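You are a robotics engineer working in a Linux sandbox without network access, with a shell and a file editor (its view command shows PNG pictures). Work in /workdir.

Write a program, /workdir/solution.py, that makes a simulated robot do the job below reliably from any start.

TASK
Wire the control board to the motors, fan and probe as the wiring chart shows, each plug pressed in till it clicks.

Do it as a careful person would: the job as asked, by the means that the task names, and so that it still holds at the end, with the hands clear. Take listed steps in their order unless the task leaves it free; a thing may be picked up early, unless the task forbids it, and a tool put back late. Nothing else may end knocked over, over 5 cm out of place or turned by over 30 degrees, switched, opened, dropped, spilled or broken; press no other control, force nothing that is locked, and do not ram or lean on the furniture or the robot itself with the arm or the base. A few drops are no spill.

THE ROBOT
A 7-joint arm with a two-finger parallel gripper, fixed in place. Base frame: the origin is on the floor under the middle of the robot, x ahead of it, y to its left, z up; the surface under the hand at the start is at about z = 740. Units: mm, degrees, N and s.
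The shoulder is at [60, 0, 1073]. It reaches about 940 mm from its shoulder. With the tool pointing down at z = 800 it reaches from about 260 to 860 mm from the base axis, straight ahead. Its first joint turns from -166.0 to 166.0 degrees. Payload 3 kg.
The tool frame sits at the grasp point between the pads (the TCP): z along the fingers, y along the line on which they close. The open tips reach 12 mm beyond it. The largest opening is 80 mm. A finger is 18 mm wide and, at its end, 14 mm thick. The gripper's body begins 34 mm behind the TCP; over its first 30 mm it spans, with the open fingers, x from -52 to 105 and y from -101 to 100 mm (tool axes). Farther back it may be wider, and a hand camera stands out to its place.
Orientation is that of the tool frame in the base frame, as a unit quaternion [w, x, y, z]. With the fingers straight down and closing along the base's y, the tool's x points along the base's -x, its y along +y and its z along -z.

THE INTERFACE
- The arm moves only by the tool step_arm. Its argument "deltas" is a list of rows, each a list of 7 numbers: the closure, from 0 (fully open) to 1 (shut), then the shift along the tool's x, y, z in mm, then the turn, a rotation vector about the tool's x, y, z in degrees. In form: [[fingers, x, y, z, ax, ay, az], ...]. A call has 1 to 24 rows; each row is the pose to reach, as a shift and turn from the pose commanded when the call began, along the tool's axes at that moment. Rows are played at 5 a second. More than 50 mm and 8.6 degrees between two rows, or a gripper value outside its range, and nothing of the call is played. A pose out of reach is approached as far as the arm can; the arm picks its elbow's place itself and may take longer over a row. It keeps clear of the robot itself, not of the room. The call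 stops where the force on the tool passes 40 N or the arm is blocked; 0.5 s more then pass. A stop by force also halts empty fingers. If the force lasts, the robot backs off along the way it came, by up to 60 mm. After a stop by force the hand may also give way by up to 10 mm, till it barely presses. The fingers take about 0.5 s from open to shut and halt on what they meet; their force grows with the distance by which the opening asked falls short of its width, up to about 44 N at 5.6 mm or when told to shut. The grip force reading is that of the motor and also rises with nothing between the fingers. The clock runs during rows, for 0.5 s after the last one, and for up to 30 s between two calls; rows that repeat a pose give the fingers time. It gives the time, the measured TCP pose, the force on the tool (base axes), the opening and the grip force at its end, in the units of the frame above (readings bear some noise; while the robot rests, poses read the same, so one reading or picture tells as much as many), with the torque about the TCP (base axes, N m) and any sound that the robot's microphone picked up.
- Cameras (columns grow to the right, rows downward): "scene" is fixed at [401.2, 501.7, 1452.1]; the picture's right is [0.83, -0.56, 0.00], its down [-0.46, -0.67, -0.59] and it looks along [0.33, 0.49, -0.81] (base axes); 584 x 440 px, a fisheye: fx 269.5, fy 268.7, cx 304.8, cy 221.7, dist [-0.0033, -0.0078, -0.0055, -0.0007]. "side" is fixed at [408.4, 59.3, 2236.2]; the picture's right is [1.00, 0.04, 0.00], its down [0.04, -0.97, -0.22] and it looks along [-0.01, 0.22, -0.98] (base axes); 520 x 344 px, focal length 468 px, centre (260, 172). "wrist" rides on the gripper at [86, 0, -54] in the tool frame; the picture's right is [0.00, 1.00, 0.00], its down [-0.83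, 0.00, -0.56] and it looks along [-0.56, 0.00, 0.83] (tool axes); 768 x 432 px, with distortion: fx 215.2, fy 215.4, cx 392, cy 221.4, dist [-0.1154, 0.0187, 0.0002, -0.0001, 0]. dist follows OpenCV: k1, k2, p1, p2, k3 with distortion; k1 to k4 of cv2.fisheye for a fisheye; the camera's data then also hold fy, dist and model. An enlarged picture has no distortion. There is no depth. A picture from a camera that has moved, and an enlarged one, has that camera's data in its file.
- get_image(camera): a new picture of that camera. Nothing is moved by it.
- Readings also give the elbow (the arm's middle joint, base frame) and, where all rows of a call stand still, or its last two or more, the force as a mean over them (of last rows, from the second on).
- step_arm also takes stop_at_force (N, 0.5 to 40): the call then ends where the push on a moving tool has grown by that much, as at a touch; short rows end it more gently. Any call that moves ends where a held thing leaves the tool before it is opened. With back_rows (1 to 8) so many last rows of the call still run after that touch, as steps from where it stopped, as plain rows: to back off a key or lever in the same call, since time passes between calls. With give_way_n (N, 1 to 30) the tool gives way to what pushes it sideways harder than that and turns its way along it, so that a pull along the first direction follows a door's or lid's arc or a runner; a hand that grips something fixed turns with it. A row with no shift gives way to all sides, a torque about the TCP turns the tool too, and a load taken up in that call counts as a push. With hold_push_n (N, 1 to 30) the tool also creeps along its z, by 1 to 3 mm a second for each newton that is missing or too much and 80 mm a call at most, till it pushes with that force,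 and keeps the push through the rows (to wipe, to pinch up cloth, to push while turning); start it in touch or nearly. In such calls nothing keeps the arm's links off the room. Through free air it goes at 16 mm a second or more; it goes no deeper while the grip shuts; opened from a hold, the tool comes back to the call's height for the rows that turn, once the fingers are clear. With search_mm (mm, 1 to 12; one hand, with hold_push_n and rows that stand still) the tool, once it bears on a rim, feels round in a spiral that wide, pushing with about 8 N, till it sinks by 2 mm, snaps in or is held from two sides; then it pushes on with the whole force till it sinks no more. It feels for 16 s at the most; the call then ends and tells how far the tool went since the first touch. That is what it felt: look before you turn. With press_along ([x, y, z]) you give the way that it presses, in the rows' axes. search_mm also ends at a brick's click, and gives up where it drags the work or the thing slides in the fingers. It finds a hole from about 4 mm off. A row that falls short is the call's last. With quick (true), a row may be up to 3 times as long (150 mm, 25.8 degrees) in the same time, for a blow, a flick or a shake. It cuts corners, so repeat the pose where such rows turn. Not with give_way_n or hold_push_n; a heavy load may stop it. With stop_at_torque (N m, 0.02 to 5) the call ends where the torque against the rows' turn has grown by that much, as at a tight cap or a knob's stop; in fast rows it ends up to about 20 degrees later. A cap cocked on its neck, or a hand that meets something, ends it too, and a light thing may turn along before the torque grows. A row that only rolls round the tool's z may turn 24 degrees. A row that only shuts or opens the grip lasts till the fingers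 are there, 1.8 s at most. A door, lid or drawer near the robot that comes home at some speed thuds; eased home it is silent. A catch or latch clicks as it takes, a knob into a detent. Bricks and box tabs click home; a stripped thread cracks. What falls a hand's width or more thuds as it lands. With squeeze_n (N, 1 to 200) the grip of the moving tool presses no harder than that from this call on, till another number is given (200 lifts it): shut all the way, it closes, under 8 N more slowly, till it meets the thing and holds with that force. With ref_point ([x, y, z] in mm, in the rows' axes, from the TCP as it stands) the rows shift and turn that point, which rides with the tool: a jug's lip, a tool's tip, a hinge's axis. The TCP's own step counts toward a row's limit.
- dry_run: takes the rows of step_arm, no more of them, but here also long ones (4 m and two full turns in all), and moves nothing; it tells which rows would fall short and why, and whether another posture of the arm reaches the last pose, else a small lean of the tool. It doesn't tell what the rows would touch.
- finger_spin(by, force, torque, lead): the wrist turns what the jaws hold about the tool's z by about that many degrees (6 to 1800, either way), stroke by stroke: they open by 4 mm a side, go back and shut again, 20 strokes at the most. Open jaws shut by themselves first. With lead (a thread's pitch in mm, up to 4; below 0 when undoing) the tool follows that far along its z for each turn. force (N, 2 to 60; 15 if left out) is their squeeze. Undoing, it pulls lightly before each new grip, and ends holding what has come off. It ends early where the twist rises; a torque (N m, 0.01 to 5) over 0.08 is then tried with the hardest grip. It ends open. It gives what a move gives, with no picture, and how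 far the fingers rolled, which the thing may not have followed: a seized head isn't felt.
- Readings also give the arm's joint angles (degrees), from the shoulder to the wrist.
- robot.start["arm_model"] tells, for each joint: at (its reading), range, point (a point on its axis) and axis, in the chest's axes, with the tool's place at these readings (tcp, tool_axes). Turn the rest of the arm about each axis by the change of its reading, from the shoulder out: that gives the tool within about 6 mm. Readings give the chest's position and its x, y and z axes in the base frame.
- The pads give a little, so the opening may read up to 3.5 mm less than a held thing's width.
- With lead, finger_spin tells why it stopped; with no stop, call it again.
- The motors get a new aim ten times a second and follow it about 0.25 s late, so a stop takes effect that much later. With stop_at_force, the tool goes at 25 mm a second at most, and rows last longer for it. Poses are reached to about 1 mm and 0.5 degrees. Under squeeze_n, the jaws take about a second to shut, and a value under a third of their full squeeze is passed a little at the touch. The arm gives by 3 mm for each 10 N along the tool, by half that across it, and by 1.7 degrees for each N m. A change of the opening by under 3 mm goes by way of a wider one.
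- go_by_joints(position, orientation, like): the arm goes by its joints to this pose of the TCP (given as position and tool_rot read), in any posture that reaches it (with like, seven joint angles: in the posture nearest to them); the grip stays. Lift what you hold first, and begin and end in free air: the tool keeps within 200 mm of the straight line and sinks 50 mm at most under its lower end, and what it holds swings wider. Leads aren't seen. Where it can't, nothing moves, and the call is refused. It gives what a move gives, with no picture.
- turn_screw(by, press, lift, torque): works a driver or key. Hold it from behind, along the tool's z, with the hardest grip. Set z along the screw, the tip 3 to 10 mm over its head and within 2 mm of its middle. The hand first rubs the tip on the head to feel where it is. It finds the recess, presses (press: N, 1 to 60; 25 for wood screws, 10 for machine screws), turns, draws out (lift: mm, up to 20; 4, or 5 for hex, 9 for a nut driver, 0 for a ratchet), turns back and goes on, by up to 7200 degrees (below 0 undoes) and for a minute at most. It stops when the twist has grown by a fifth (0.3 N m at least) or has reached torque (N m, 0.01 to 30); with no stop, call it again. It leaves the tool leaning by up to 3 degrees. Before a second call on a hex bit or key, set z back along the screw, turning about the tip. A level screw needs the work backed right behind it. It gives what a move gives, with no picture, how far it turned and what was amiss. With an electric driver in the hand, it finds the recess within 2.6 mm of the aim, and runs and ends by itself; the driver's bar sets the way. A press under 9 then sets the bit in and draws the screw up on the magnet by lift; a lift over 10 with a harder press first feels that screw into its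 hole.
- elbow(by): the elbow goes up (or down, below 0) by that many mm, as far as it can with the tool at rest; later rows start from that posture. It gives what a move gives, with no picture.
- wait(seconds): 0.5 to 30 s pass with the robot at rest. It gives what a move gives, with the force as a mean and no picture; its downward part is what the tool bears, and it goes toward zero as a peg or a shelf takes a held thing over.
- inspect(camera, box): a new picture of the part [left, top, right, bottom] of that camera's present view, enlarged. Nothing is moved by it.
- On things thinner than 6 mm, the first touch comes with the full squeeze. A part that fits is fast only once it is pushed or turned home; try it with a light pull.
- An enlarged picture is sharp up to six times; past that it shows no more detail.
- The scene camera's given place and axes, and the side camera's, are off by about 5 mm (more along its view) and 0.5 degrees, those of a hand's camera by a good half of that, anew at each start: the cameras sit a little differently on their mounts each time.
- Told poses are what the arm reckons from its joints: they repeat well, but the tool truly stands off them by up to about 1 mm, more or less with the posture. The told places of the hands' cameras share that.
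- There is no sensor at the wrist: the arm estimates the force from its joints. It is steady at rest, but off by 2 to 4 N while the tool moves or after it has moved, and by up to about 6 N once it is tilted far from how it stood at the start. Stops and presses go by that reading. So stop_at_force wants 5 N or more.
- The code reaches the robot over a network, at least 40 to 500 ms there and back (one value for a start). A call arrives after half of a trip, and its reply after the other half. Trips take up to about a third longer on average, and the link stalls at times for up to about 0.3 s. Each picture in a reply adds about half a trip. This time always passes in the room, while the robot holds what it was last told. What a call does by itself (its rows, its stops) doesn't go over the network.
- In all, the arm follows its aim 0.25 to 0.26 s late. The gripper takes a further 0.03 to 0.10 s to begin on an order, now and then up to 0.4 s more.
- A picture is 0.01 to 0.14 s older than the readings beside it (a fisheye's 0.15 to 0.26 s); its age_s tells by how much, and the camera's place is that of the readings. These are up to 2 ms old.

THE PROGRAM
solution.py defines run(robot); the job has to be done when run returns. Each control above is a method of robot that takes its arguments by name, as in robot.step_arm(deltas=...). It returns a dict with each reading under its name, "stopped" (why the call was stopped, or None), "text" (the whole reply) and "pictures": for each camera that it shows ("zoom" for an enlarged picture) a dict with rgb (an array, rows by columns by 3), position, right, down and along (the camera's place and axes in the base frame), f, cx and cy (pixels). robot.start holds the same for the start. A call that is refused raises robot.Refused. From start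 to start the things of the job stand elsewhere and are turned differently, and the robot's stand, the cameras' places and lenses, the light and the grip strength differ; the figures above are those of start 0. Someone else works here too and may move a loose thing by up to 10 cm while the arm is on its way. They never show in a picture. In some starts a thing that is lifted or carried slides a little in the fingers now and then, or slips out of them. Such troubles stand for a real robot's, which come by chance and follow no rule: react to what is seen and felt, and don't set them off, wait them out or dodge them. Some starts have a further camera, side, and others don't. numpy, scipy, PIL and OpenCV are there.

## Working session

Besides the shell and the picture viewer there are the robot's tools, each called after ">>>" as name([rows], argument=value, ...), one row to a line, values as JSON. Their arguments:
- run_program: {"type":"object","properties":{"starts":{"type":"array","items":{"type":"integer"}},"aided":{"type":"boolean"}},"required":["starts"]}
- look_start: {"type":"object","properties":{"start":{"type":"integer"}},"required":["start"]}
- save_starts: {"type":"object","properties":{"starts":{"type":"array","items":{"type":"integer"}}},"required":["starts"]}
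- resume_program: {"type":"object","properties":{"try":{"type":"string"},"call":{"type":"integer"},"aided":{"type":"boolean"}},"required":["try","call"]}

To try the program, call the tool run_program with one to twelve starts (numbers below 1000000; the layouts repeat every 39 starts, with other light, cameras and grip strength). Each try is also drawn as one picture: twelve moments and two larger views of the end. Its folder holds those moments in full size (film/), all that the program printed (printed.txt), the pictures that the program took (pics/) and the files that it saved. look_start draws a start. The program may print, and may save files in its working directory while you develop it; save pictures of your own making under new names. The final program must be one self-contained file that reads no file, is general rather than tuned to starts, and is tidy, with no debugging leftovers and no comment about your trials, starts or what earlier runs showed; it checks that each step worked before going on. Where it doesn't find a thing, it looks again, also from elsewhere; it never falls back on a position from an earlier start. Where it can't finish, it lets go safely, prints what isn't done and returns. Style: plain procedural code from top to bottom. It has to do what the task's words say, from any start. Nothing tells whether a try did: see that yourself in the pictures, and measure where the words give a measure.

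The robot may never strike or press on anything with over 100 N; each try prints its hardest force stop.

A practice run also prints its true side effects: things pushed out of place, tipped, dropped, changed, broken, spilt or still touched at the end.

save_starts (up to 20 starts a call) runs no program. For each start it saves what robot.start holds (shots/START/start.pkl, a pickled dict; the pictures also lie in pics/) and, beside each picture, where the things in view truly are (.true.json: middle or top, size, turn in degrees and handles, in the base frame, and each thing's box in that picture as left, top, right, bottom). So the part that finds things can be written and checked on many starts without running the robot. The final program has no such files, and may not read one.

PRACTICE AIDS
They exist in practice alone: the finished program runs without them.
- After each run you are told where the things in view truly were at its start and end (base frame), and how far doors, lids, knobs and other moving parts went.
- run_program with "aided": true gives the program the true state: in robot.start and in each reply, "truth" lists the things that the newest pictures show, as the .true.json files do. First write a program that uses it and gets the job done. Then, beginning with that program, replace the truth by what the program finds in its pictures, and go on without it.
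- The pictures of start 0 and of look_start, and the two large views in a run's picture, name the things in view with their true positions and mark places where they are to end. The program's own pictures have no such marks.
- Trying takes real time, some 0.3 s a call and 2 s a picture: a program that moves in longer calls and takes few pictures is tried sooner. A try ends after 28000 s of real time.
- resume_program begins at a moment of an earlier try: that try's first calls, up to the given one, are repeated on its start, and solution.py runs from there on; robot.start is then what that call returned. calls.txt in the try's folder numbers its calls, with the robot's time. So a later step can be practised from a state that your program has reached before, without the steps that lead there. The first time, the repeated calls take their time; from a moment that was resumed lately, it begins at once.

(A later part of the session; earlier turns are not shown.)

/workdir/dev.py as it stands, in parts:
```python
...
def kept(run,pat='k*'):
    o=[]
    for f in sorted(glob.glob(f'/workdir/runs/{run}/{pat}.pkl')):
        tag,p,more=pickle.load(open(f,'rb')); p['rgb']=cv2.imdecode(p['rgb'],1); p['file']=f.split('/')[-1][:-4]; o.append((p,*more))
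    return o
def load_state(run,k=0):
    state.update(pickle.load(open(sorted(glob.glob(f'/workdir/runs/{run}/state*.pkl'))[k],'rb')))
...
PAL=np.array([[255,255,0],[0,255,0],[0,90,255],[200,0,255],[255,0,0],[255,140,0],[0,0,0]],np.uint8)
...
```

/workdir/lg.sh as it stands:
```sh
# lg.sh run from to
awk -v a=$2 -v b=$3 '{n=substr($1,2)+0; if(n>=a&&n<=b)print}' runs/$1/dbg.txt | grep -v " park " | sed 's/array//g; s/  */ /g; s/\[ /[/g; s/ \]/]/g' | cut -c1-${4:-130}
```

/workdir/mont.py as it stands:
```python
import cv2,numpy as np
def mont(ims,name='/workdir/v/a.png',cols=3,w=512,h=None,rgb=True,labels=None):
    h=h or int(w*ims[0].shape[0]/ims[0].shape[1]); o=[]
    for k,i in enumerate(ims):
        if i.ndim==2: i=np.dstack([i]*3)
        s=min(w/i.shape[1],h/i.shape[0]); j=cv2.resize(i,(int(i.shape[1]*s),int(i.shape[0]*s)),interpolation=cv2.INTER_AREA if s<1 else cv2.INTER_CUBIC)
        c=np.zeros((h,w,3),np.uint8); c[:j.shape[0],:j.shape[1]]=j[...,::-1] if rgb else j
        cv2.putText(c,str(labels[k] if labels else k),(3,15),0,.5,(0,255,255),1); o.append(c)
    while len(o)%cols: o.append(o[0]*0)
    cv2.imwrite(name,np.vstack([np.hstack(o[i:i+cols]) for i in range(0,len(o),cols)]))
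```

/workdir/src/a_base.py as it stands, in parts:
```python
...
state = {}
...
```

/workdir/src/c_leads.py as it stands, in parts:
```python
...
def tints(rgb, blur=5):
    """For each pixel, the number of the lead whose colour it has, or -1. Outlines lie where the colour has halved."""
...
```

View /workdir/v/a.png

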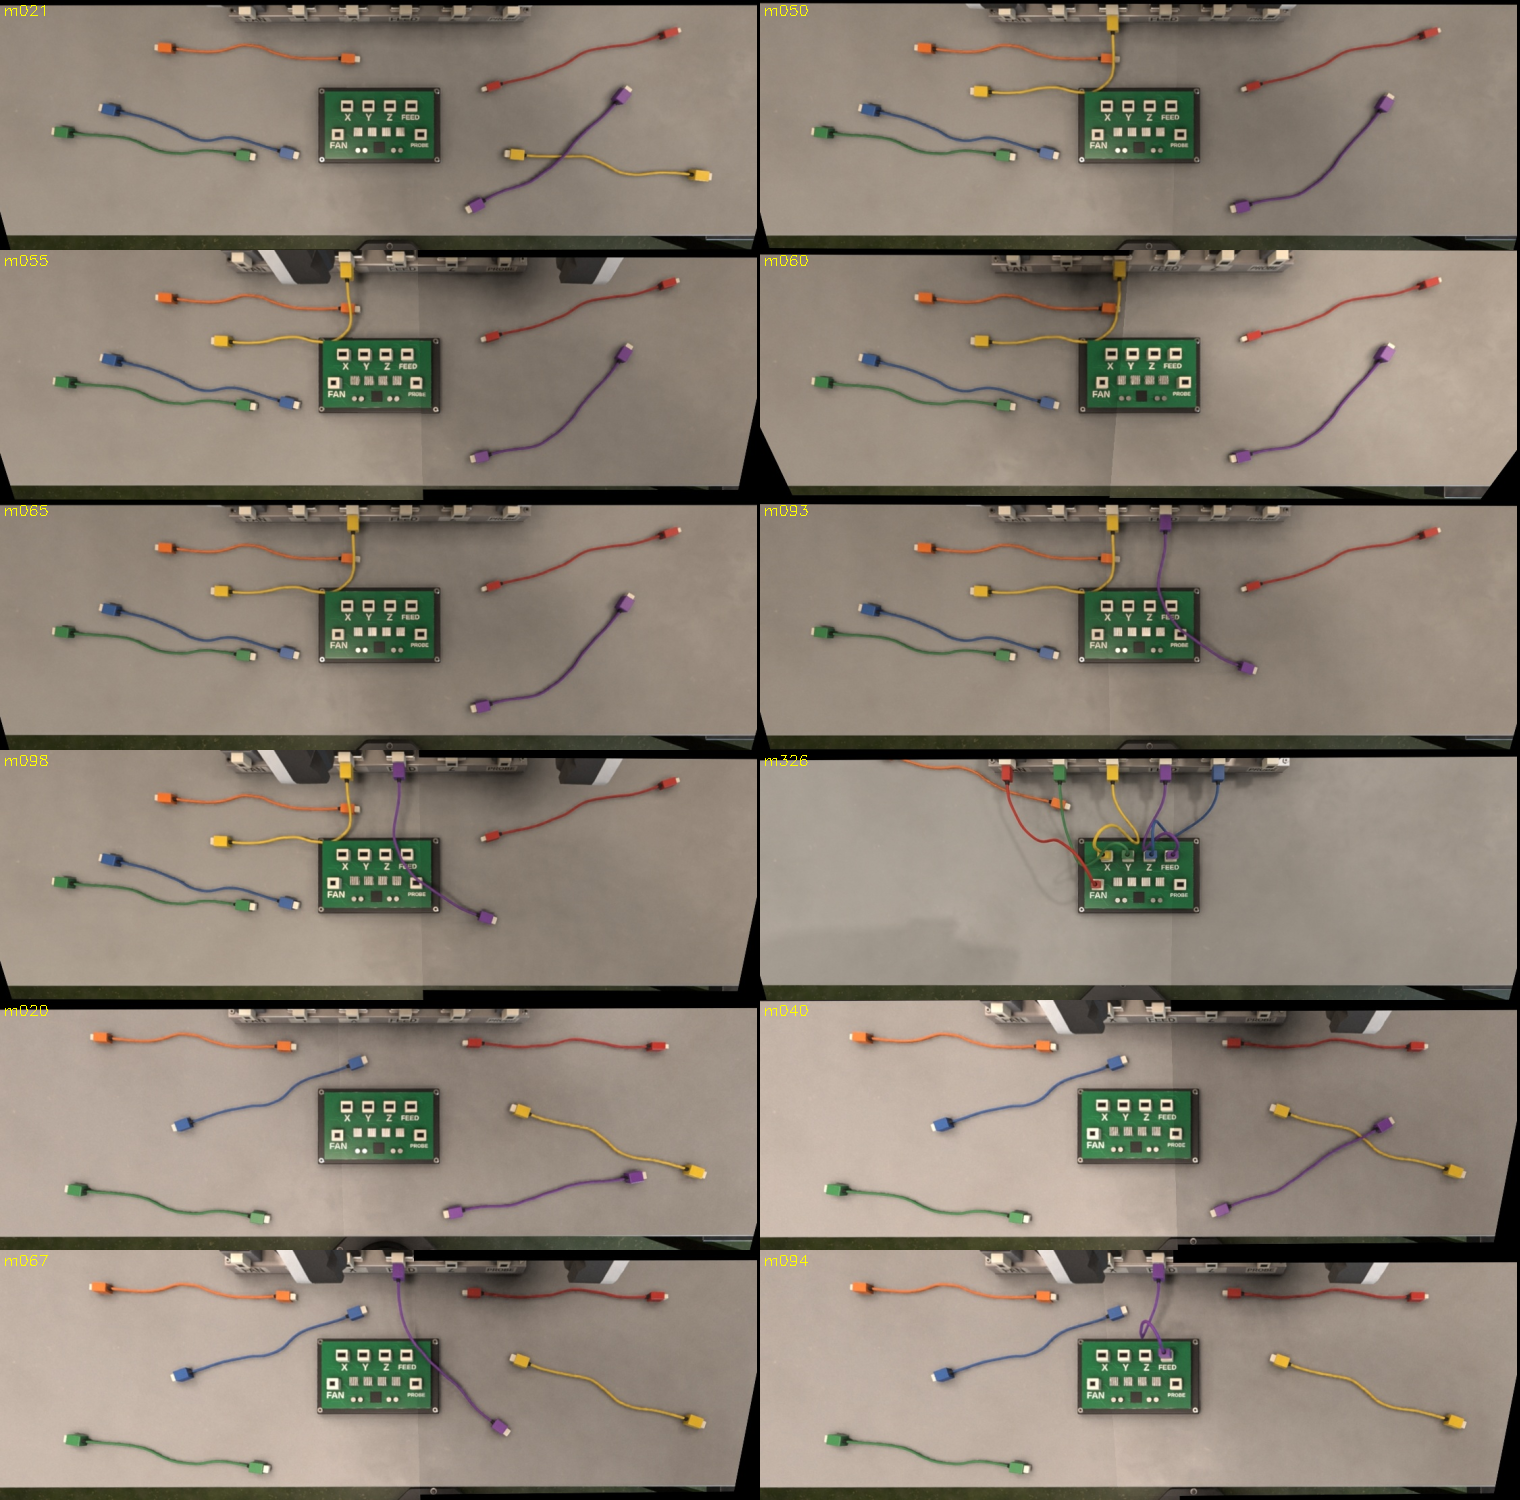

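```bash
cd /workdir && sh lg.sh 012_start44 124 135 110; echo ...; sh lg.sh 012_start44 163 174 110; echo ...; sh lg.sh 012_start44 216 237 150 | grep -v " \. "; echo ...; sh lg.sh 012_start44 381 388 260; sh lg.sh 012_start41 28 31 300; for s in 41 44 68 75; do grep -E "LAY|PICK .* board" runs/012_start$s/dbg.txt | sed 's/array//g; s/  */ /g; s/\[ /[/g; s/ \]/]/g; s/)\] \[.*//' | cut -d' ' -f3- | cut -c1-60 | tr '\n' '|' | sed 's/|LAY/\nLAY/g' | cut -c1-110; echo; done
```

```text
[124 200.3] fit 0.18 0.18 [530.9 -351.7 745.1] [-0.9 0.4]
[124 200.3] plug 0.18 [281.7 40.4 -23.7] -59.77
[125 202.1] . [275.2 37.9 30.8] F [-0.1 0.2 1.2] w 24.8 [-55 36 18 122 -133 31 -36]
[126 203.6] . [276.7 36.7 15.7] F [1. 0.1 1.3] w 24.8 [-55 38 18 122 -136 32 -34]
[127 204.8] . [276.8 36.6 15.7] F [0.8 -0.4 0.7] w 14.0 [-55 38 18 122 -136 32 -33]
[128 204.8] hold 0.1 [0.1 -0.2 0.3] [-0. 0.6 0.2]
[128 204.8] gripped 45 25
[129 206.8] . [244.4 51.4 75.8] F [-0.1 -0.5 -0.8] w 14.0 [-52 28 19 126 -126 30 -38]
[130 208.5] . [238.1 48.6 77.3] F [-0.1 -0.6 -0.5] w 14.0 [-28 27 -5 125 -124 20 -28]
[131 209.9] . [230.2 44.8 78.] F [0.9 -0.5 -0.8] w 14.0 [-7 29 -26 124 -127 11 -14]
[132 209.9] REFUSED [24. 43. -52. 142. -13. -22. -101.]
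[133 211.2] . [215.9 38.2 80.4] F [0.8 -0.8 0.] w 14.0 [-8 27 -25 126 -123 9 -11]
[134 211.2] REFUSED [21. 37. -47. 145. -7. -21. -102.]
[135 212.5] . [202.2 31.1 82.6] F [1.9 -0.9 -0.3] w 14.0 [-10 25 -23 128 -122 7 -5]
...
[163 227.0] REFUSED [48. 23. -58. 149. 133. 23. -163.]
[164 228.4] . [72.2 -26.7 84.5] F [0.6 -2.9 0.7] w 14.0 [-91 30 56 144 -150 10 73]
[165 230.4] . [65.1 -29.9 83.7] F [0.7 -0.1 -0.3] w 14.0 [-81 23 46 148 -100 6 32]
[166 232.8] . [58.3 -33.8 82.3] F [1.9 -0.4 0.2] w 14.0 [-68 14 42 154 -36 13 -15]
[167 234.4] . [50.9 -36.4 81.4] F [2.2 -0.3 0.8] w 14.0 [-40 12 22 148 -10 30 -29]
[168 236.1] . [44.2 -39.6 80.2] F [2. 0. -0.7] w 14.0 [-10 16 -6 139 2 48 -33]
[169 237.6] . [37.3 -43.6 79.1] F [2.5 0.2 0.1] w 14.0 [14 11 -28 151 23 28 -46]
[170 239.7] . [29.9 -46.4 78.3] F [2.1 -1.5 0.5] w 14.0 [32 12 -37 154 72 14 -82]
[171 241.8] . [23. -49.5 76.8] F [-0.3 -1.8 -0.1] w 14.0 [50 17 -54 153 126 22 -127]
[172 243.2] . [15. -53.6 76.2] F [0.1 -1.7 -0.9] w 14.0 [63 22 -67 160 154 39 -146]
[173 245.3] . [15.4 -11.3 55.8] F [-0.8 -2.4 0.7] w 14.0 [55 32 -57 153 154 42 -139]
[174 245.3] hold 0.16 [0.1 -0. -0.4] [-0. 1. 0.1]
...
[216 312.6] PICK X board [(([-222.2, -6.5]), 79)] [([17., 45., 25.]), ([7.5, 48. , 25.])]
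[220 318.4] plug 0.62 [-223.6 -5.9 -23.2] 168.75
[220 318.4] TROUBLE the plug does not lie as the map showed
[222 318.4] STATE
[227 324.3] PICK X board [(([-222.5, -6.4]), 79)] [([17., 45., 25.]), ([7.5, 48. , 25.])]
[231 331.2] plug 0.46 [-221.6 -6.6 -23.2] 78.51
[233 333.1] fit 0.37 0.25 [485. 151.4 744.7] [1.7 5.]
[233 333.1] plug 0.25 [-221.3 -6.3 -23.9] 78.74
[237 338.2] hold 0.24 [-0.7 -0.3 4.6] [0.1 7.5 0.1]
[237 338.2] TROUBLE the plug sits badly between the fingers
...
[381 558.3] . [-57.8 -51.7 44.2] F [1.1 -1.4 2.8] w 10.1 [103 73 -60 162 163 51 -87] STOP stopped in row 6: it sank and bears again, or is held from two sides; the commanded pose is now the measured one EXTRA {'out of reach, approached as far as the arm can': 
[381 558.3] PRESS FAN board [0.7 0.2 -0.2] snap
[382 559.9] . [-57.8 -51.7 44.2] F [0.5 -2. 0.9] w 14.0 [104 73 -60 162 163 51 -87]
[383 561.9] . [-57.4 -78.9 94.] F [0.9 -2.2 0.2] w 14.0 [114 68 -69 170 156 49 -84] EXTRA {'out of reach, approached as far as the arm can': "row 7 (row 7: the arm would meet the robot's body; short by 9.0 mm and 0.0 degrees)"}
[384 564.7] . [-66. -37.1 52.3] F [0.6 -2.9 9.1] w 9.8 [74 38 -67 150 89 44 -63] STOP the force on the tool passed its limit at 58 N (the readings are from after the stop); the commanded pose is now the measured one EXTRA {'heard': 'pop', 'stops so far': '1, t
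[384 564.7] TROUBLE the arm was stopped on its way
[387 567.3] . [-65.4 -36.9 53.3] F [1.4 -0.9 1.1] w 18.9 [75 38 -67 150 89 44 -63] EXTRA {'stops so far': '1, the hardest at 58 N'}
[388 569.6] . [-60. -41.8 127.5] F [0.6 0. -0.2] w 18.9 [94 32 -91 155 72 46 -53] EXTRA {'stops so far': '1, the hardest at 58 N'}
[28 36.4] . [372.7 -101.1 15.6] F [-1.7 0.1 2.2] w 14.2 [47 40 -36 133 -36 -3 -89]
[29 36.4] hold 0.1 [-0.9 0.1 -0.5] [-0. 2.5 0.2]
[29 36.4] gripped 25 25
[30 38.1] . [372.4 -101.9 86.1] F [-2.8 1. 0.4] w 14.2 [47 26 -36 137 -38 6 -92]
[30 38.1] LAY 40 45 [181.8 -97.3 -23.1]
[31 41.2] . [250.9 -49.4 318.7] F [-1.9 3.2 0.6] w 0.0 [36 -11 -10 141 -26 28 -97] STOP the held thing left the tool; the commanded pose is now the measured one
[31 41.2] TROUBLE the plug slipped from the fingers
LAY 40 45 [181.8 -97.3 -23.1]
LAY 40 45 [181.8 -97.3 -23.1]|PICK FEED board [(([179.2, -102.]), -126
LAY 37 65 [245.9 -106.5 -23.1]|PICK Z board [(([253.6, -82.1]), -112
LAY 46 0 [-197.2 -78. -23.1]|PICK X board [(([-214.2, -62.2]), 108
LAY 37 0 [-247.1 -106.8 -23.1]|PICK Y board [(([-210.6, -124.8]), 133
LAY 37 0 [317.9 -106.4 -23.1]|PICK PROBE board [(([301.9, -117.3]), -128
LAY 37 0 [-319.1 -106.9 -23.1]|PICK FAN board [(([-311.2, -107.9]), 119|

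LAY 70 0 [230.5 5.1 -23.2]|PICK FEED board [(([239.4, 16.5]), -76
LAY 79 25 [305.9 36.3 -23.2]|PICK Z board [(([284.1, 40.7]), -62
LAY 67 25 [-228. -5.4 -23.2]|PICK X board [(([-222.2, -6.5]), 79|PICK X board [(([-222.5, -6.4]), 79|PICK X bo
LAY 37 0 [-246.3 -106.6 -23.2]|PICK Y board [(([-253.7, -91.7]), 123
LAY 37 0 [-318.3 -106.5 -23.2]|PICK FAN board [(([-296.3, -122.]), 140
LAY 37 0 [318.6 -106.8 -23.2]|PICK PROBE board [(([317.7, -107.3]), -125|

LAY 70 25 [-230.5 5.3 -23.3]|PICK X board [(([-231.8, 24.1]), 86|PICK X board [(([-231.6, 24.4]), 86|PICK X bo
LAY 40 65 [182.3 -97.1 -23.3]|PICK FEED board [(([161.1, -89.2]), -109|PICK FEED board [(([159.2, -88.7]), -10
LAY 40 65 [254.3 -97. -23.3]|PICK Z board [(([254.4, -103.8]), -127
LAY 37 0 [-246.6 -106.5 -23.3]|PICK Y board [(([-236.4, -105.9]), 125
LAY 37 0 [-318.6 -106.6 -23.3]|PICK FAN board [(([-330.5, -92.7]), 116
LAY 37 65 [318.4 -106.2 -23.3]|PICK PROBE board [(([336.9, -92.5]), -121|

LAY 58 65 [219. -37.1 -22.9]|PICK FEED board [(([226.1, -29.]), -91
LAY 64 65 [298.2 -16. -22.9]|PICK Z board [(([306.4, -13.7]), -84
LAY 64 25 [-224.5 -16.1 -22.9]|PICK X board [(([-227.1, -16.5]), 89
LAY 37 0 [-245.6 -106.8 -22.9]|PICK Y board [(([-258.1, -98.7]), 130
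LAY 37 0 [-317.6 -106.9 -22.9]|PICK FAN board [(([-325.8, -98.8]), 120|
```

```bash
cd /workdir && for s in 41 44 68 75; do echo == $s; grep -E " hold|PRESS| fit" runs/012_start$s/dbg.txt | sed 's/  */ /g; s/\[ /[/g; s/ \]/]/g; s/ snap//' | cut -d' ' -f3- | sed -E 's/^fit ([0-9.]+) ([0-9.]+) \[[^ ]+ [^ ]+ /fit \1 \2 [/; s/\] \[-?0\.[0-9]? ([^ ]+) [^ ]+\]$/] \1/' | tr '\n' '|' | sed 's/|fit/\nfit/g; s/hold //g' | cut -c1-150; echo; done
```

```text
== 41
fit 0.15 0.14 [745.8] [0.5 1.4]|0.1 [-0.9 0.1 -0.5] 2.5
fit 0.14 0.12 [747.4] [-2.7 0.1]|0.08 [-1.2 0.1 -1.7] 5.8|0.08 [-1.4 0.2 -1.9] 5.8|PRESS FEED rail [1.6 -0.4 3.]
fit 0.22 0.18 [745.1] [0. -3.3]|0.09 [-0.8 0.2 0.8] 1.4|0.07 [-1.2 0.3 -0.7] 2.2|PRESS FEED board [0.6 -0.3 0.1]
fit 0.11 0.09 [745.9] [2.3 -0.8]|0.1 [-0.5 0.2 -0.7] 1.8|0.1 [-0.5 0.1 -0.7] 2.2|PRESS Z rail [1.1 -0.4 0.9]
fit 0.26 0.24 [745.9] [0.1 -2.2]|0.1 [-0.7 0.1 -0.5] 1.2|0.15 [-0.8 0.3 -1.7] 2.5|PRESS Z board [0.3 -0.3 0.4]
fit 0.1 0.1 [746.] [-0.2 0.8]|0.17 [-0.9 0.1 -0.3] 2.9|0.11 [-0.5 -0.1 -0.] -3.|PRESS X rail [1.6 -0.1 0.9]
fit 0.25 0.22 [745.9] [-0.5 4.9]|0.16 [-0.3 0.2 0.4] 1.6|0.14 [-0.3 0.3 0.1] 1.2|PRESS X board [0.2 -0.4 0.1]
fit 0.1 0.1 [745.6] [0.8 -0.3]|0.12 [-0.7 0.1 0.2] 2.5|0.08 [-0.9 0.1 -0.1] 1.7|PRESS Y rail [1.2 0.3 0.1]
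fit 0.28 0.26 [744.7] [-0.3 -1.9]|0.07 [-0.6 0.2 -0.2] 1.6|0.1 [-0.9 0.2 -2.5] 1.7|PRESS Y board [0.2 -0.2 -1.8]
fit 0.14 0.13 [745.5] [-1.3 2.2]|0.16 [-0.2 0.3 0.8] 2.4|0.16 [0.2 0.2 1.4] 9.7|PRESS PROBE rail [1.5 -0.5 0.]
fit 0.23 0.19 [743.8] [-0.7 -3.4]|0.15 [-0.4 0.2 2.2] 1.8|0.11 [-0.8 0.3 0.9] 2.1|PRESS PROBE board [0.4 0.1 -0.1]
fit 0.12 0.11 [745.7] [0.2 -0.7]|0.11 [-0.6 0.2 0.] 2.|0.09 [-0.9 0.1 -0.5] 2.1|PRESS FAN rail [1.3 -0.1 0.6]
fit 0.29 0.25 [746.4] [-1.7 81.2]|0.14 [-0.1 0.2 -0.6] 1.8|0.09 [-0.3 0.2 -1.7] 1.9|PRESS FAN board [-0. -0.2 0.8]|

== 44
fit 0.12 0.12 [745.5] [-0.4 -1.1]|0.13 [-0.1 -0.4 -0.3] 2.3|0.15 [-0.3 -0.2 -0.9] 2.4|PRESS FEED rail [1. -0.4 0.7]
fit 0.23 0.21 [747.4] [-0.5 2.4]|0.1 [-0.2 -0.3 -2.8] 0.9|0.1 [-0.4 -0.2 -3.6] 1.2|PRESS FEED board [1. -0.1 2.2]
fit 0.12 0.11 [744.5] [0.8 1.5]|0.11 [0.2 -0.3 1.1] 2.|0.1 [-0.1 -0.2 0.3] 2.5|PRESS Z rail [1.1 -0.3 -0.4]
fit 0.18 0.18 [745.1] [-0.9 0.4]|0.1 [0.1 -0.2 0.3] 0.6|0.16 [0.1 -0. -0.4] 1.|PRESS Z board [0.6 -0.2 0.5]
fit 0.19 0.19 [747.2] [-0.7 -0.4]|0.2 [0.1 -0.3 -0.4] 2.2|0.1 [-0.4 -0.4 -1.4] 3.1|PRESS X rail [1.3 0.5 1.7]
fit 0.37 0.25 [744.7] [1.7 5.]|0.24 [-0.7 -0.3 4.6] 7.5
fit 0.26 0.19 [744.9] [1.9 -3.7]|0.22 [-0.7 -0.4 0.9] 6.4|0.13 [-0.5 -0.2 0.9] 2.6|PRESS X board [1.1 0.6 0.9]
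fit 0.11 0.1 [745.7] [1.4 0.3]|0.13 [-0.6 -0.3 -0.4] 1.9|0.14 [-2.2 -0.2 -3.2] 5.4|PRESS Y rail [0. 0.3 -2.5]
fit 0.29 0.22 [744.5] [2. -2.6]|0.13 [-0.3 -0.3 0.8] 1.|0.31 [-0.5 -0.1 -0.9] 2.5|PRESS Y board [1. 0. -0.1]
fit 0.11 0.1 [745.5] [-0.7 -0.8]|0.12 [-0.3 -0.4 -0.2] 1.9|0.13 [-0.5 -0.5 -0.9] 2.6|PRESS FAN rail [1. -0.1 0.9]
fit 0.29 0.25 [744.7] [0.9 3.3]|0.09 [-0.1 -0.4 2.4] 1.4|0.16 [-0.5 -0.2 0.9] 3.6|PRESS FAN board [0.7 0.2 -0.2]
fit 0.17 0.16 [744.8] [-0.6 3.3]|0.19 [-0.2 -0.2 1.6] 2.1|0.16 [-0.3 -0.3 1.3] 2.2|PRESS PROBE rail [1.7 -0.5 -0.7]
fit 0.19 0.19 [745.8] [-0.2 -2.4]|0.12 [0.2 -0.3 0.8] 0.6|0.07 [0.1 -0.2 0.7] 0.4|PRESS PROBE board [0.4 0.3 -0.]|

== 68
fit 0.14 0.15 [743.5] [-0.6 2.6]|0.15 [-0.4 -0.4 2.2] 2.7|0.16 [-0.2 -0.7 1.9] -0.4|PRESS X rail [1.5 -0.4 -1.6]
fit 0.14 0.14 [746.4] [-0.1 0.2]|0.12 [-0.3 -0.6 -1.4] 2.3|0.11 [-1.3 -0.8 -3.] 4.1|PRESS FEED rail [1.4 -0.1 1.8]
fit 0.1 0.09 [745.9] [1.5 0.2]|0.12 [-0.6 -0.5 -0.4] 2.6|0.12 [-0.1 -0.6 -3.1] 2.1|PRESS Z rail [1. -0.2 0.2]
fit 0.24 0.24 [746.] [-0.4 2.1]|0.12 [-0.2 -0.5 -1.3] 1.4|0.13 [1. -0.7 -3.7] 1.2|PRESS Z board [0.6 -0.7 -1.]
fit 0.12 0.12 [745.5] [0.4 1.]|0.11 [-0.2 -0.5 -0.2] 2.2|0.11 [-1.1 -0.7 -1.9] 3.3|PRESS Y rail [1.2 0.3 0.8]
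fit 0.15 0.13 [744.7] [-0.6 2.4]|0.09 [0. -0.5 -0.1] 1.3|0.18 [-0.3 -1. -3.] 1.7|PRESS Y board [0.3 0.2 -2.3]
fit 0.15 0.14 [745.1] [-1. -0.5]|0.14 [0.5 -0.5 0.8] 2.7|0.13 [-0.1 -0.7 -0.1] 3.6|PRESS FAN rail [0.8 0.3 0.2]
fit 0.18 0.15 [743.9] [-0.7 1.8]|0.11 [-0.3 -0.5 1.7] 1.7|0.09 [-0.5 -0.8 -0.1] 2.|PRESS FAN board [1. -0.2 -0.4]
fit 0.13 0.14 [745.1] [-0.7 1.9]|0.15 [0. -0.5 0.8] 2.3|0.16 [-0.1 -0.7 -0.9] 5.1|PRESS PROBE rail [0.7 0.3 1.3]
fit 0.24 0.21 [745.5] [-1. 2.]|0.1 [-0.1 -0.7 0.1] 1.3|0.08 [-0.4 -0.6 -1.] 2.1|PRESS PROBE board [0.9 -0.1 0.8]|

== 75
fit 0.16 0.16 [745.7] [-0.5 -0.5]|0.08 [-0.2 -0.2 -0.5] 2.7|0.08 [-0.6 -0.3 -1.] 2.7|PRESS FEED rail [0.8 0. 0.1]
fit 0.12 0.12 [745.] [-0.4 -0.2]|0.1 [-0.6 -0.2 0.5] 1.5|0.08 [-0.9 -0.2 -0.7] 2.1|PRESS FEED board [1.1 0.6 0.3]
fit 0.28 0.25 [745.9] [0.9 -3.]|0.09 [-1.2 -0.2 -0.6] 2.6|0.1 [-1.3 -0.3 -1.1] 2.2|PRESS Z rail [1.2 0.2 0.5]
fit 0.14 0.14 [745.1] [-0.4 0.4]|0.09 [-0. -0.2 0.1] 1.3|0.09 [-0.2 -0.2 -0.5] 1.6|PRESS Z board [0.6 0.1 0.9]
fit 0.2 0.19 [745.4] [-1.2 2.3]|0.18 [-0.6 -0.2 0.2] 2.2|0.11 [-0.7 -0.3 0.2] 2.3|PRESS X rail [1.6 0.1 -0.3]
fit 0.35 0.3 [744.5] [5. -2.5]|0.2 [-1. -0.2 0.9] 1.8|0.09 [-1. -0.2 1.1] 1.6|PRESS X board [1.5 0.2 0.3]
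fit 0.14 0.13 [745.5] [1. -1.3]|0.08 [-0.5 -0.3 -0.] 2.|0.08 [-0.7 -0.3 -0.7] 2.3|PRESS Y rail [1.2 0.4 -0.1]
fit 0.25 0.24 [744.2] [-0.6 -2.3]|0.08 [-0.6 -0.2 -0.1] 1.4|0.13 [-0.9 -0.1 -1.5] 1.8|PRESS Y board [0.8 0. 0.4]
fit 0.11 0.11 [746.] [0.3 -0.8]|0.14 [-0.4 -0.2 0.3] 2.|0.12 [-0.5 -0.3 0.1] 2.2|PRESS FAN rail [1.8 0.2 -0.1]
fit 0.24 0.22 [747.2] [-1.6 -82.3]|0.14 [-0.7 -0.1 -1.1] 1.6|0.08 [-0.9 -0.2 -2.3] 2.2|PRESS FAN board [1. -0. 1.3]|
```

```bash
cd /workdir && cat > t5.py <<'E'
exec(open('dev.py').read())
ims=[]
for run,pat,k in (('012_start44','k220*',5),('012_start44','k237*',6),('012_start75','k17[01]*look',5),('012_start68','k210*',12)):
    load_state(run,k)
    for p,n,pl in kept(run,pat)[-1:]:
        t=tints(p['rgb'],7); ims+= [p['rgb'],np.where(t[...,None]>=0,PAL[t],p['rgb']//2)]; print(run,state['white'],np.median(p['rgb'].reshape(-1,3),0))
mont(ims,cols=2,w=560)
E
python t5.py
```

```text
012_start44 [1.08 1.01 0.91] [134. 125. 115.]
012_start44 [1.08 1.01 0.91] [97. 90. 74.]
012_start75 [1.07 1.   0.93] [163. 155. 143.]
012_start68 [1.1 1.  0.9] [56. 54. 59.]
```

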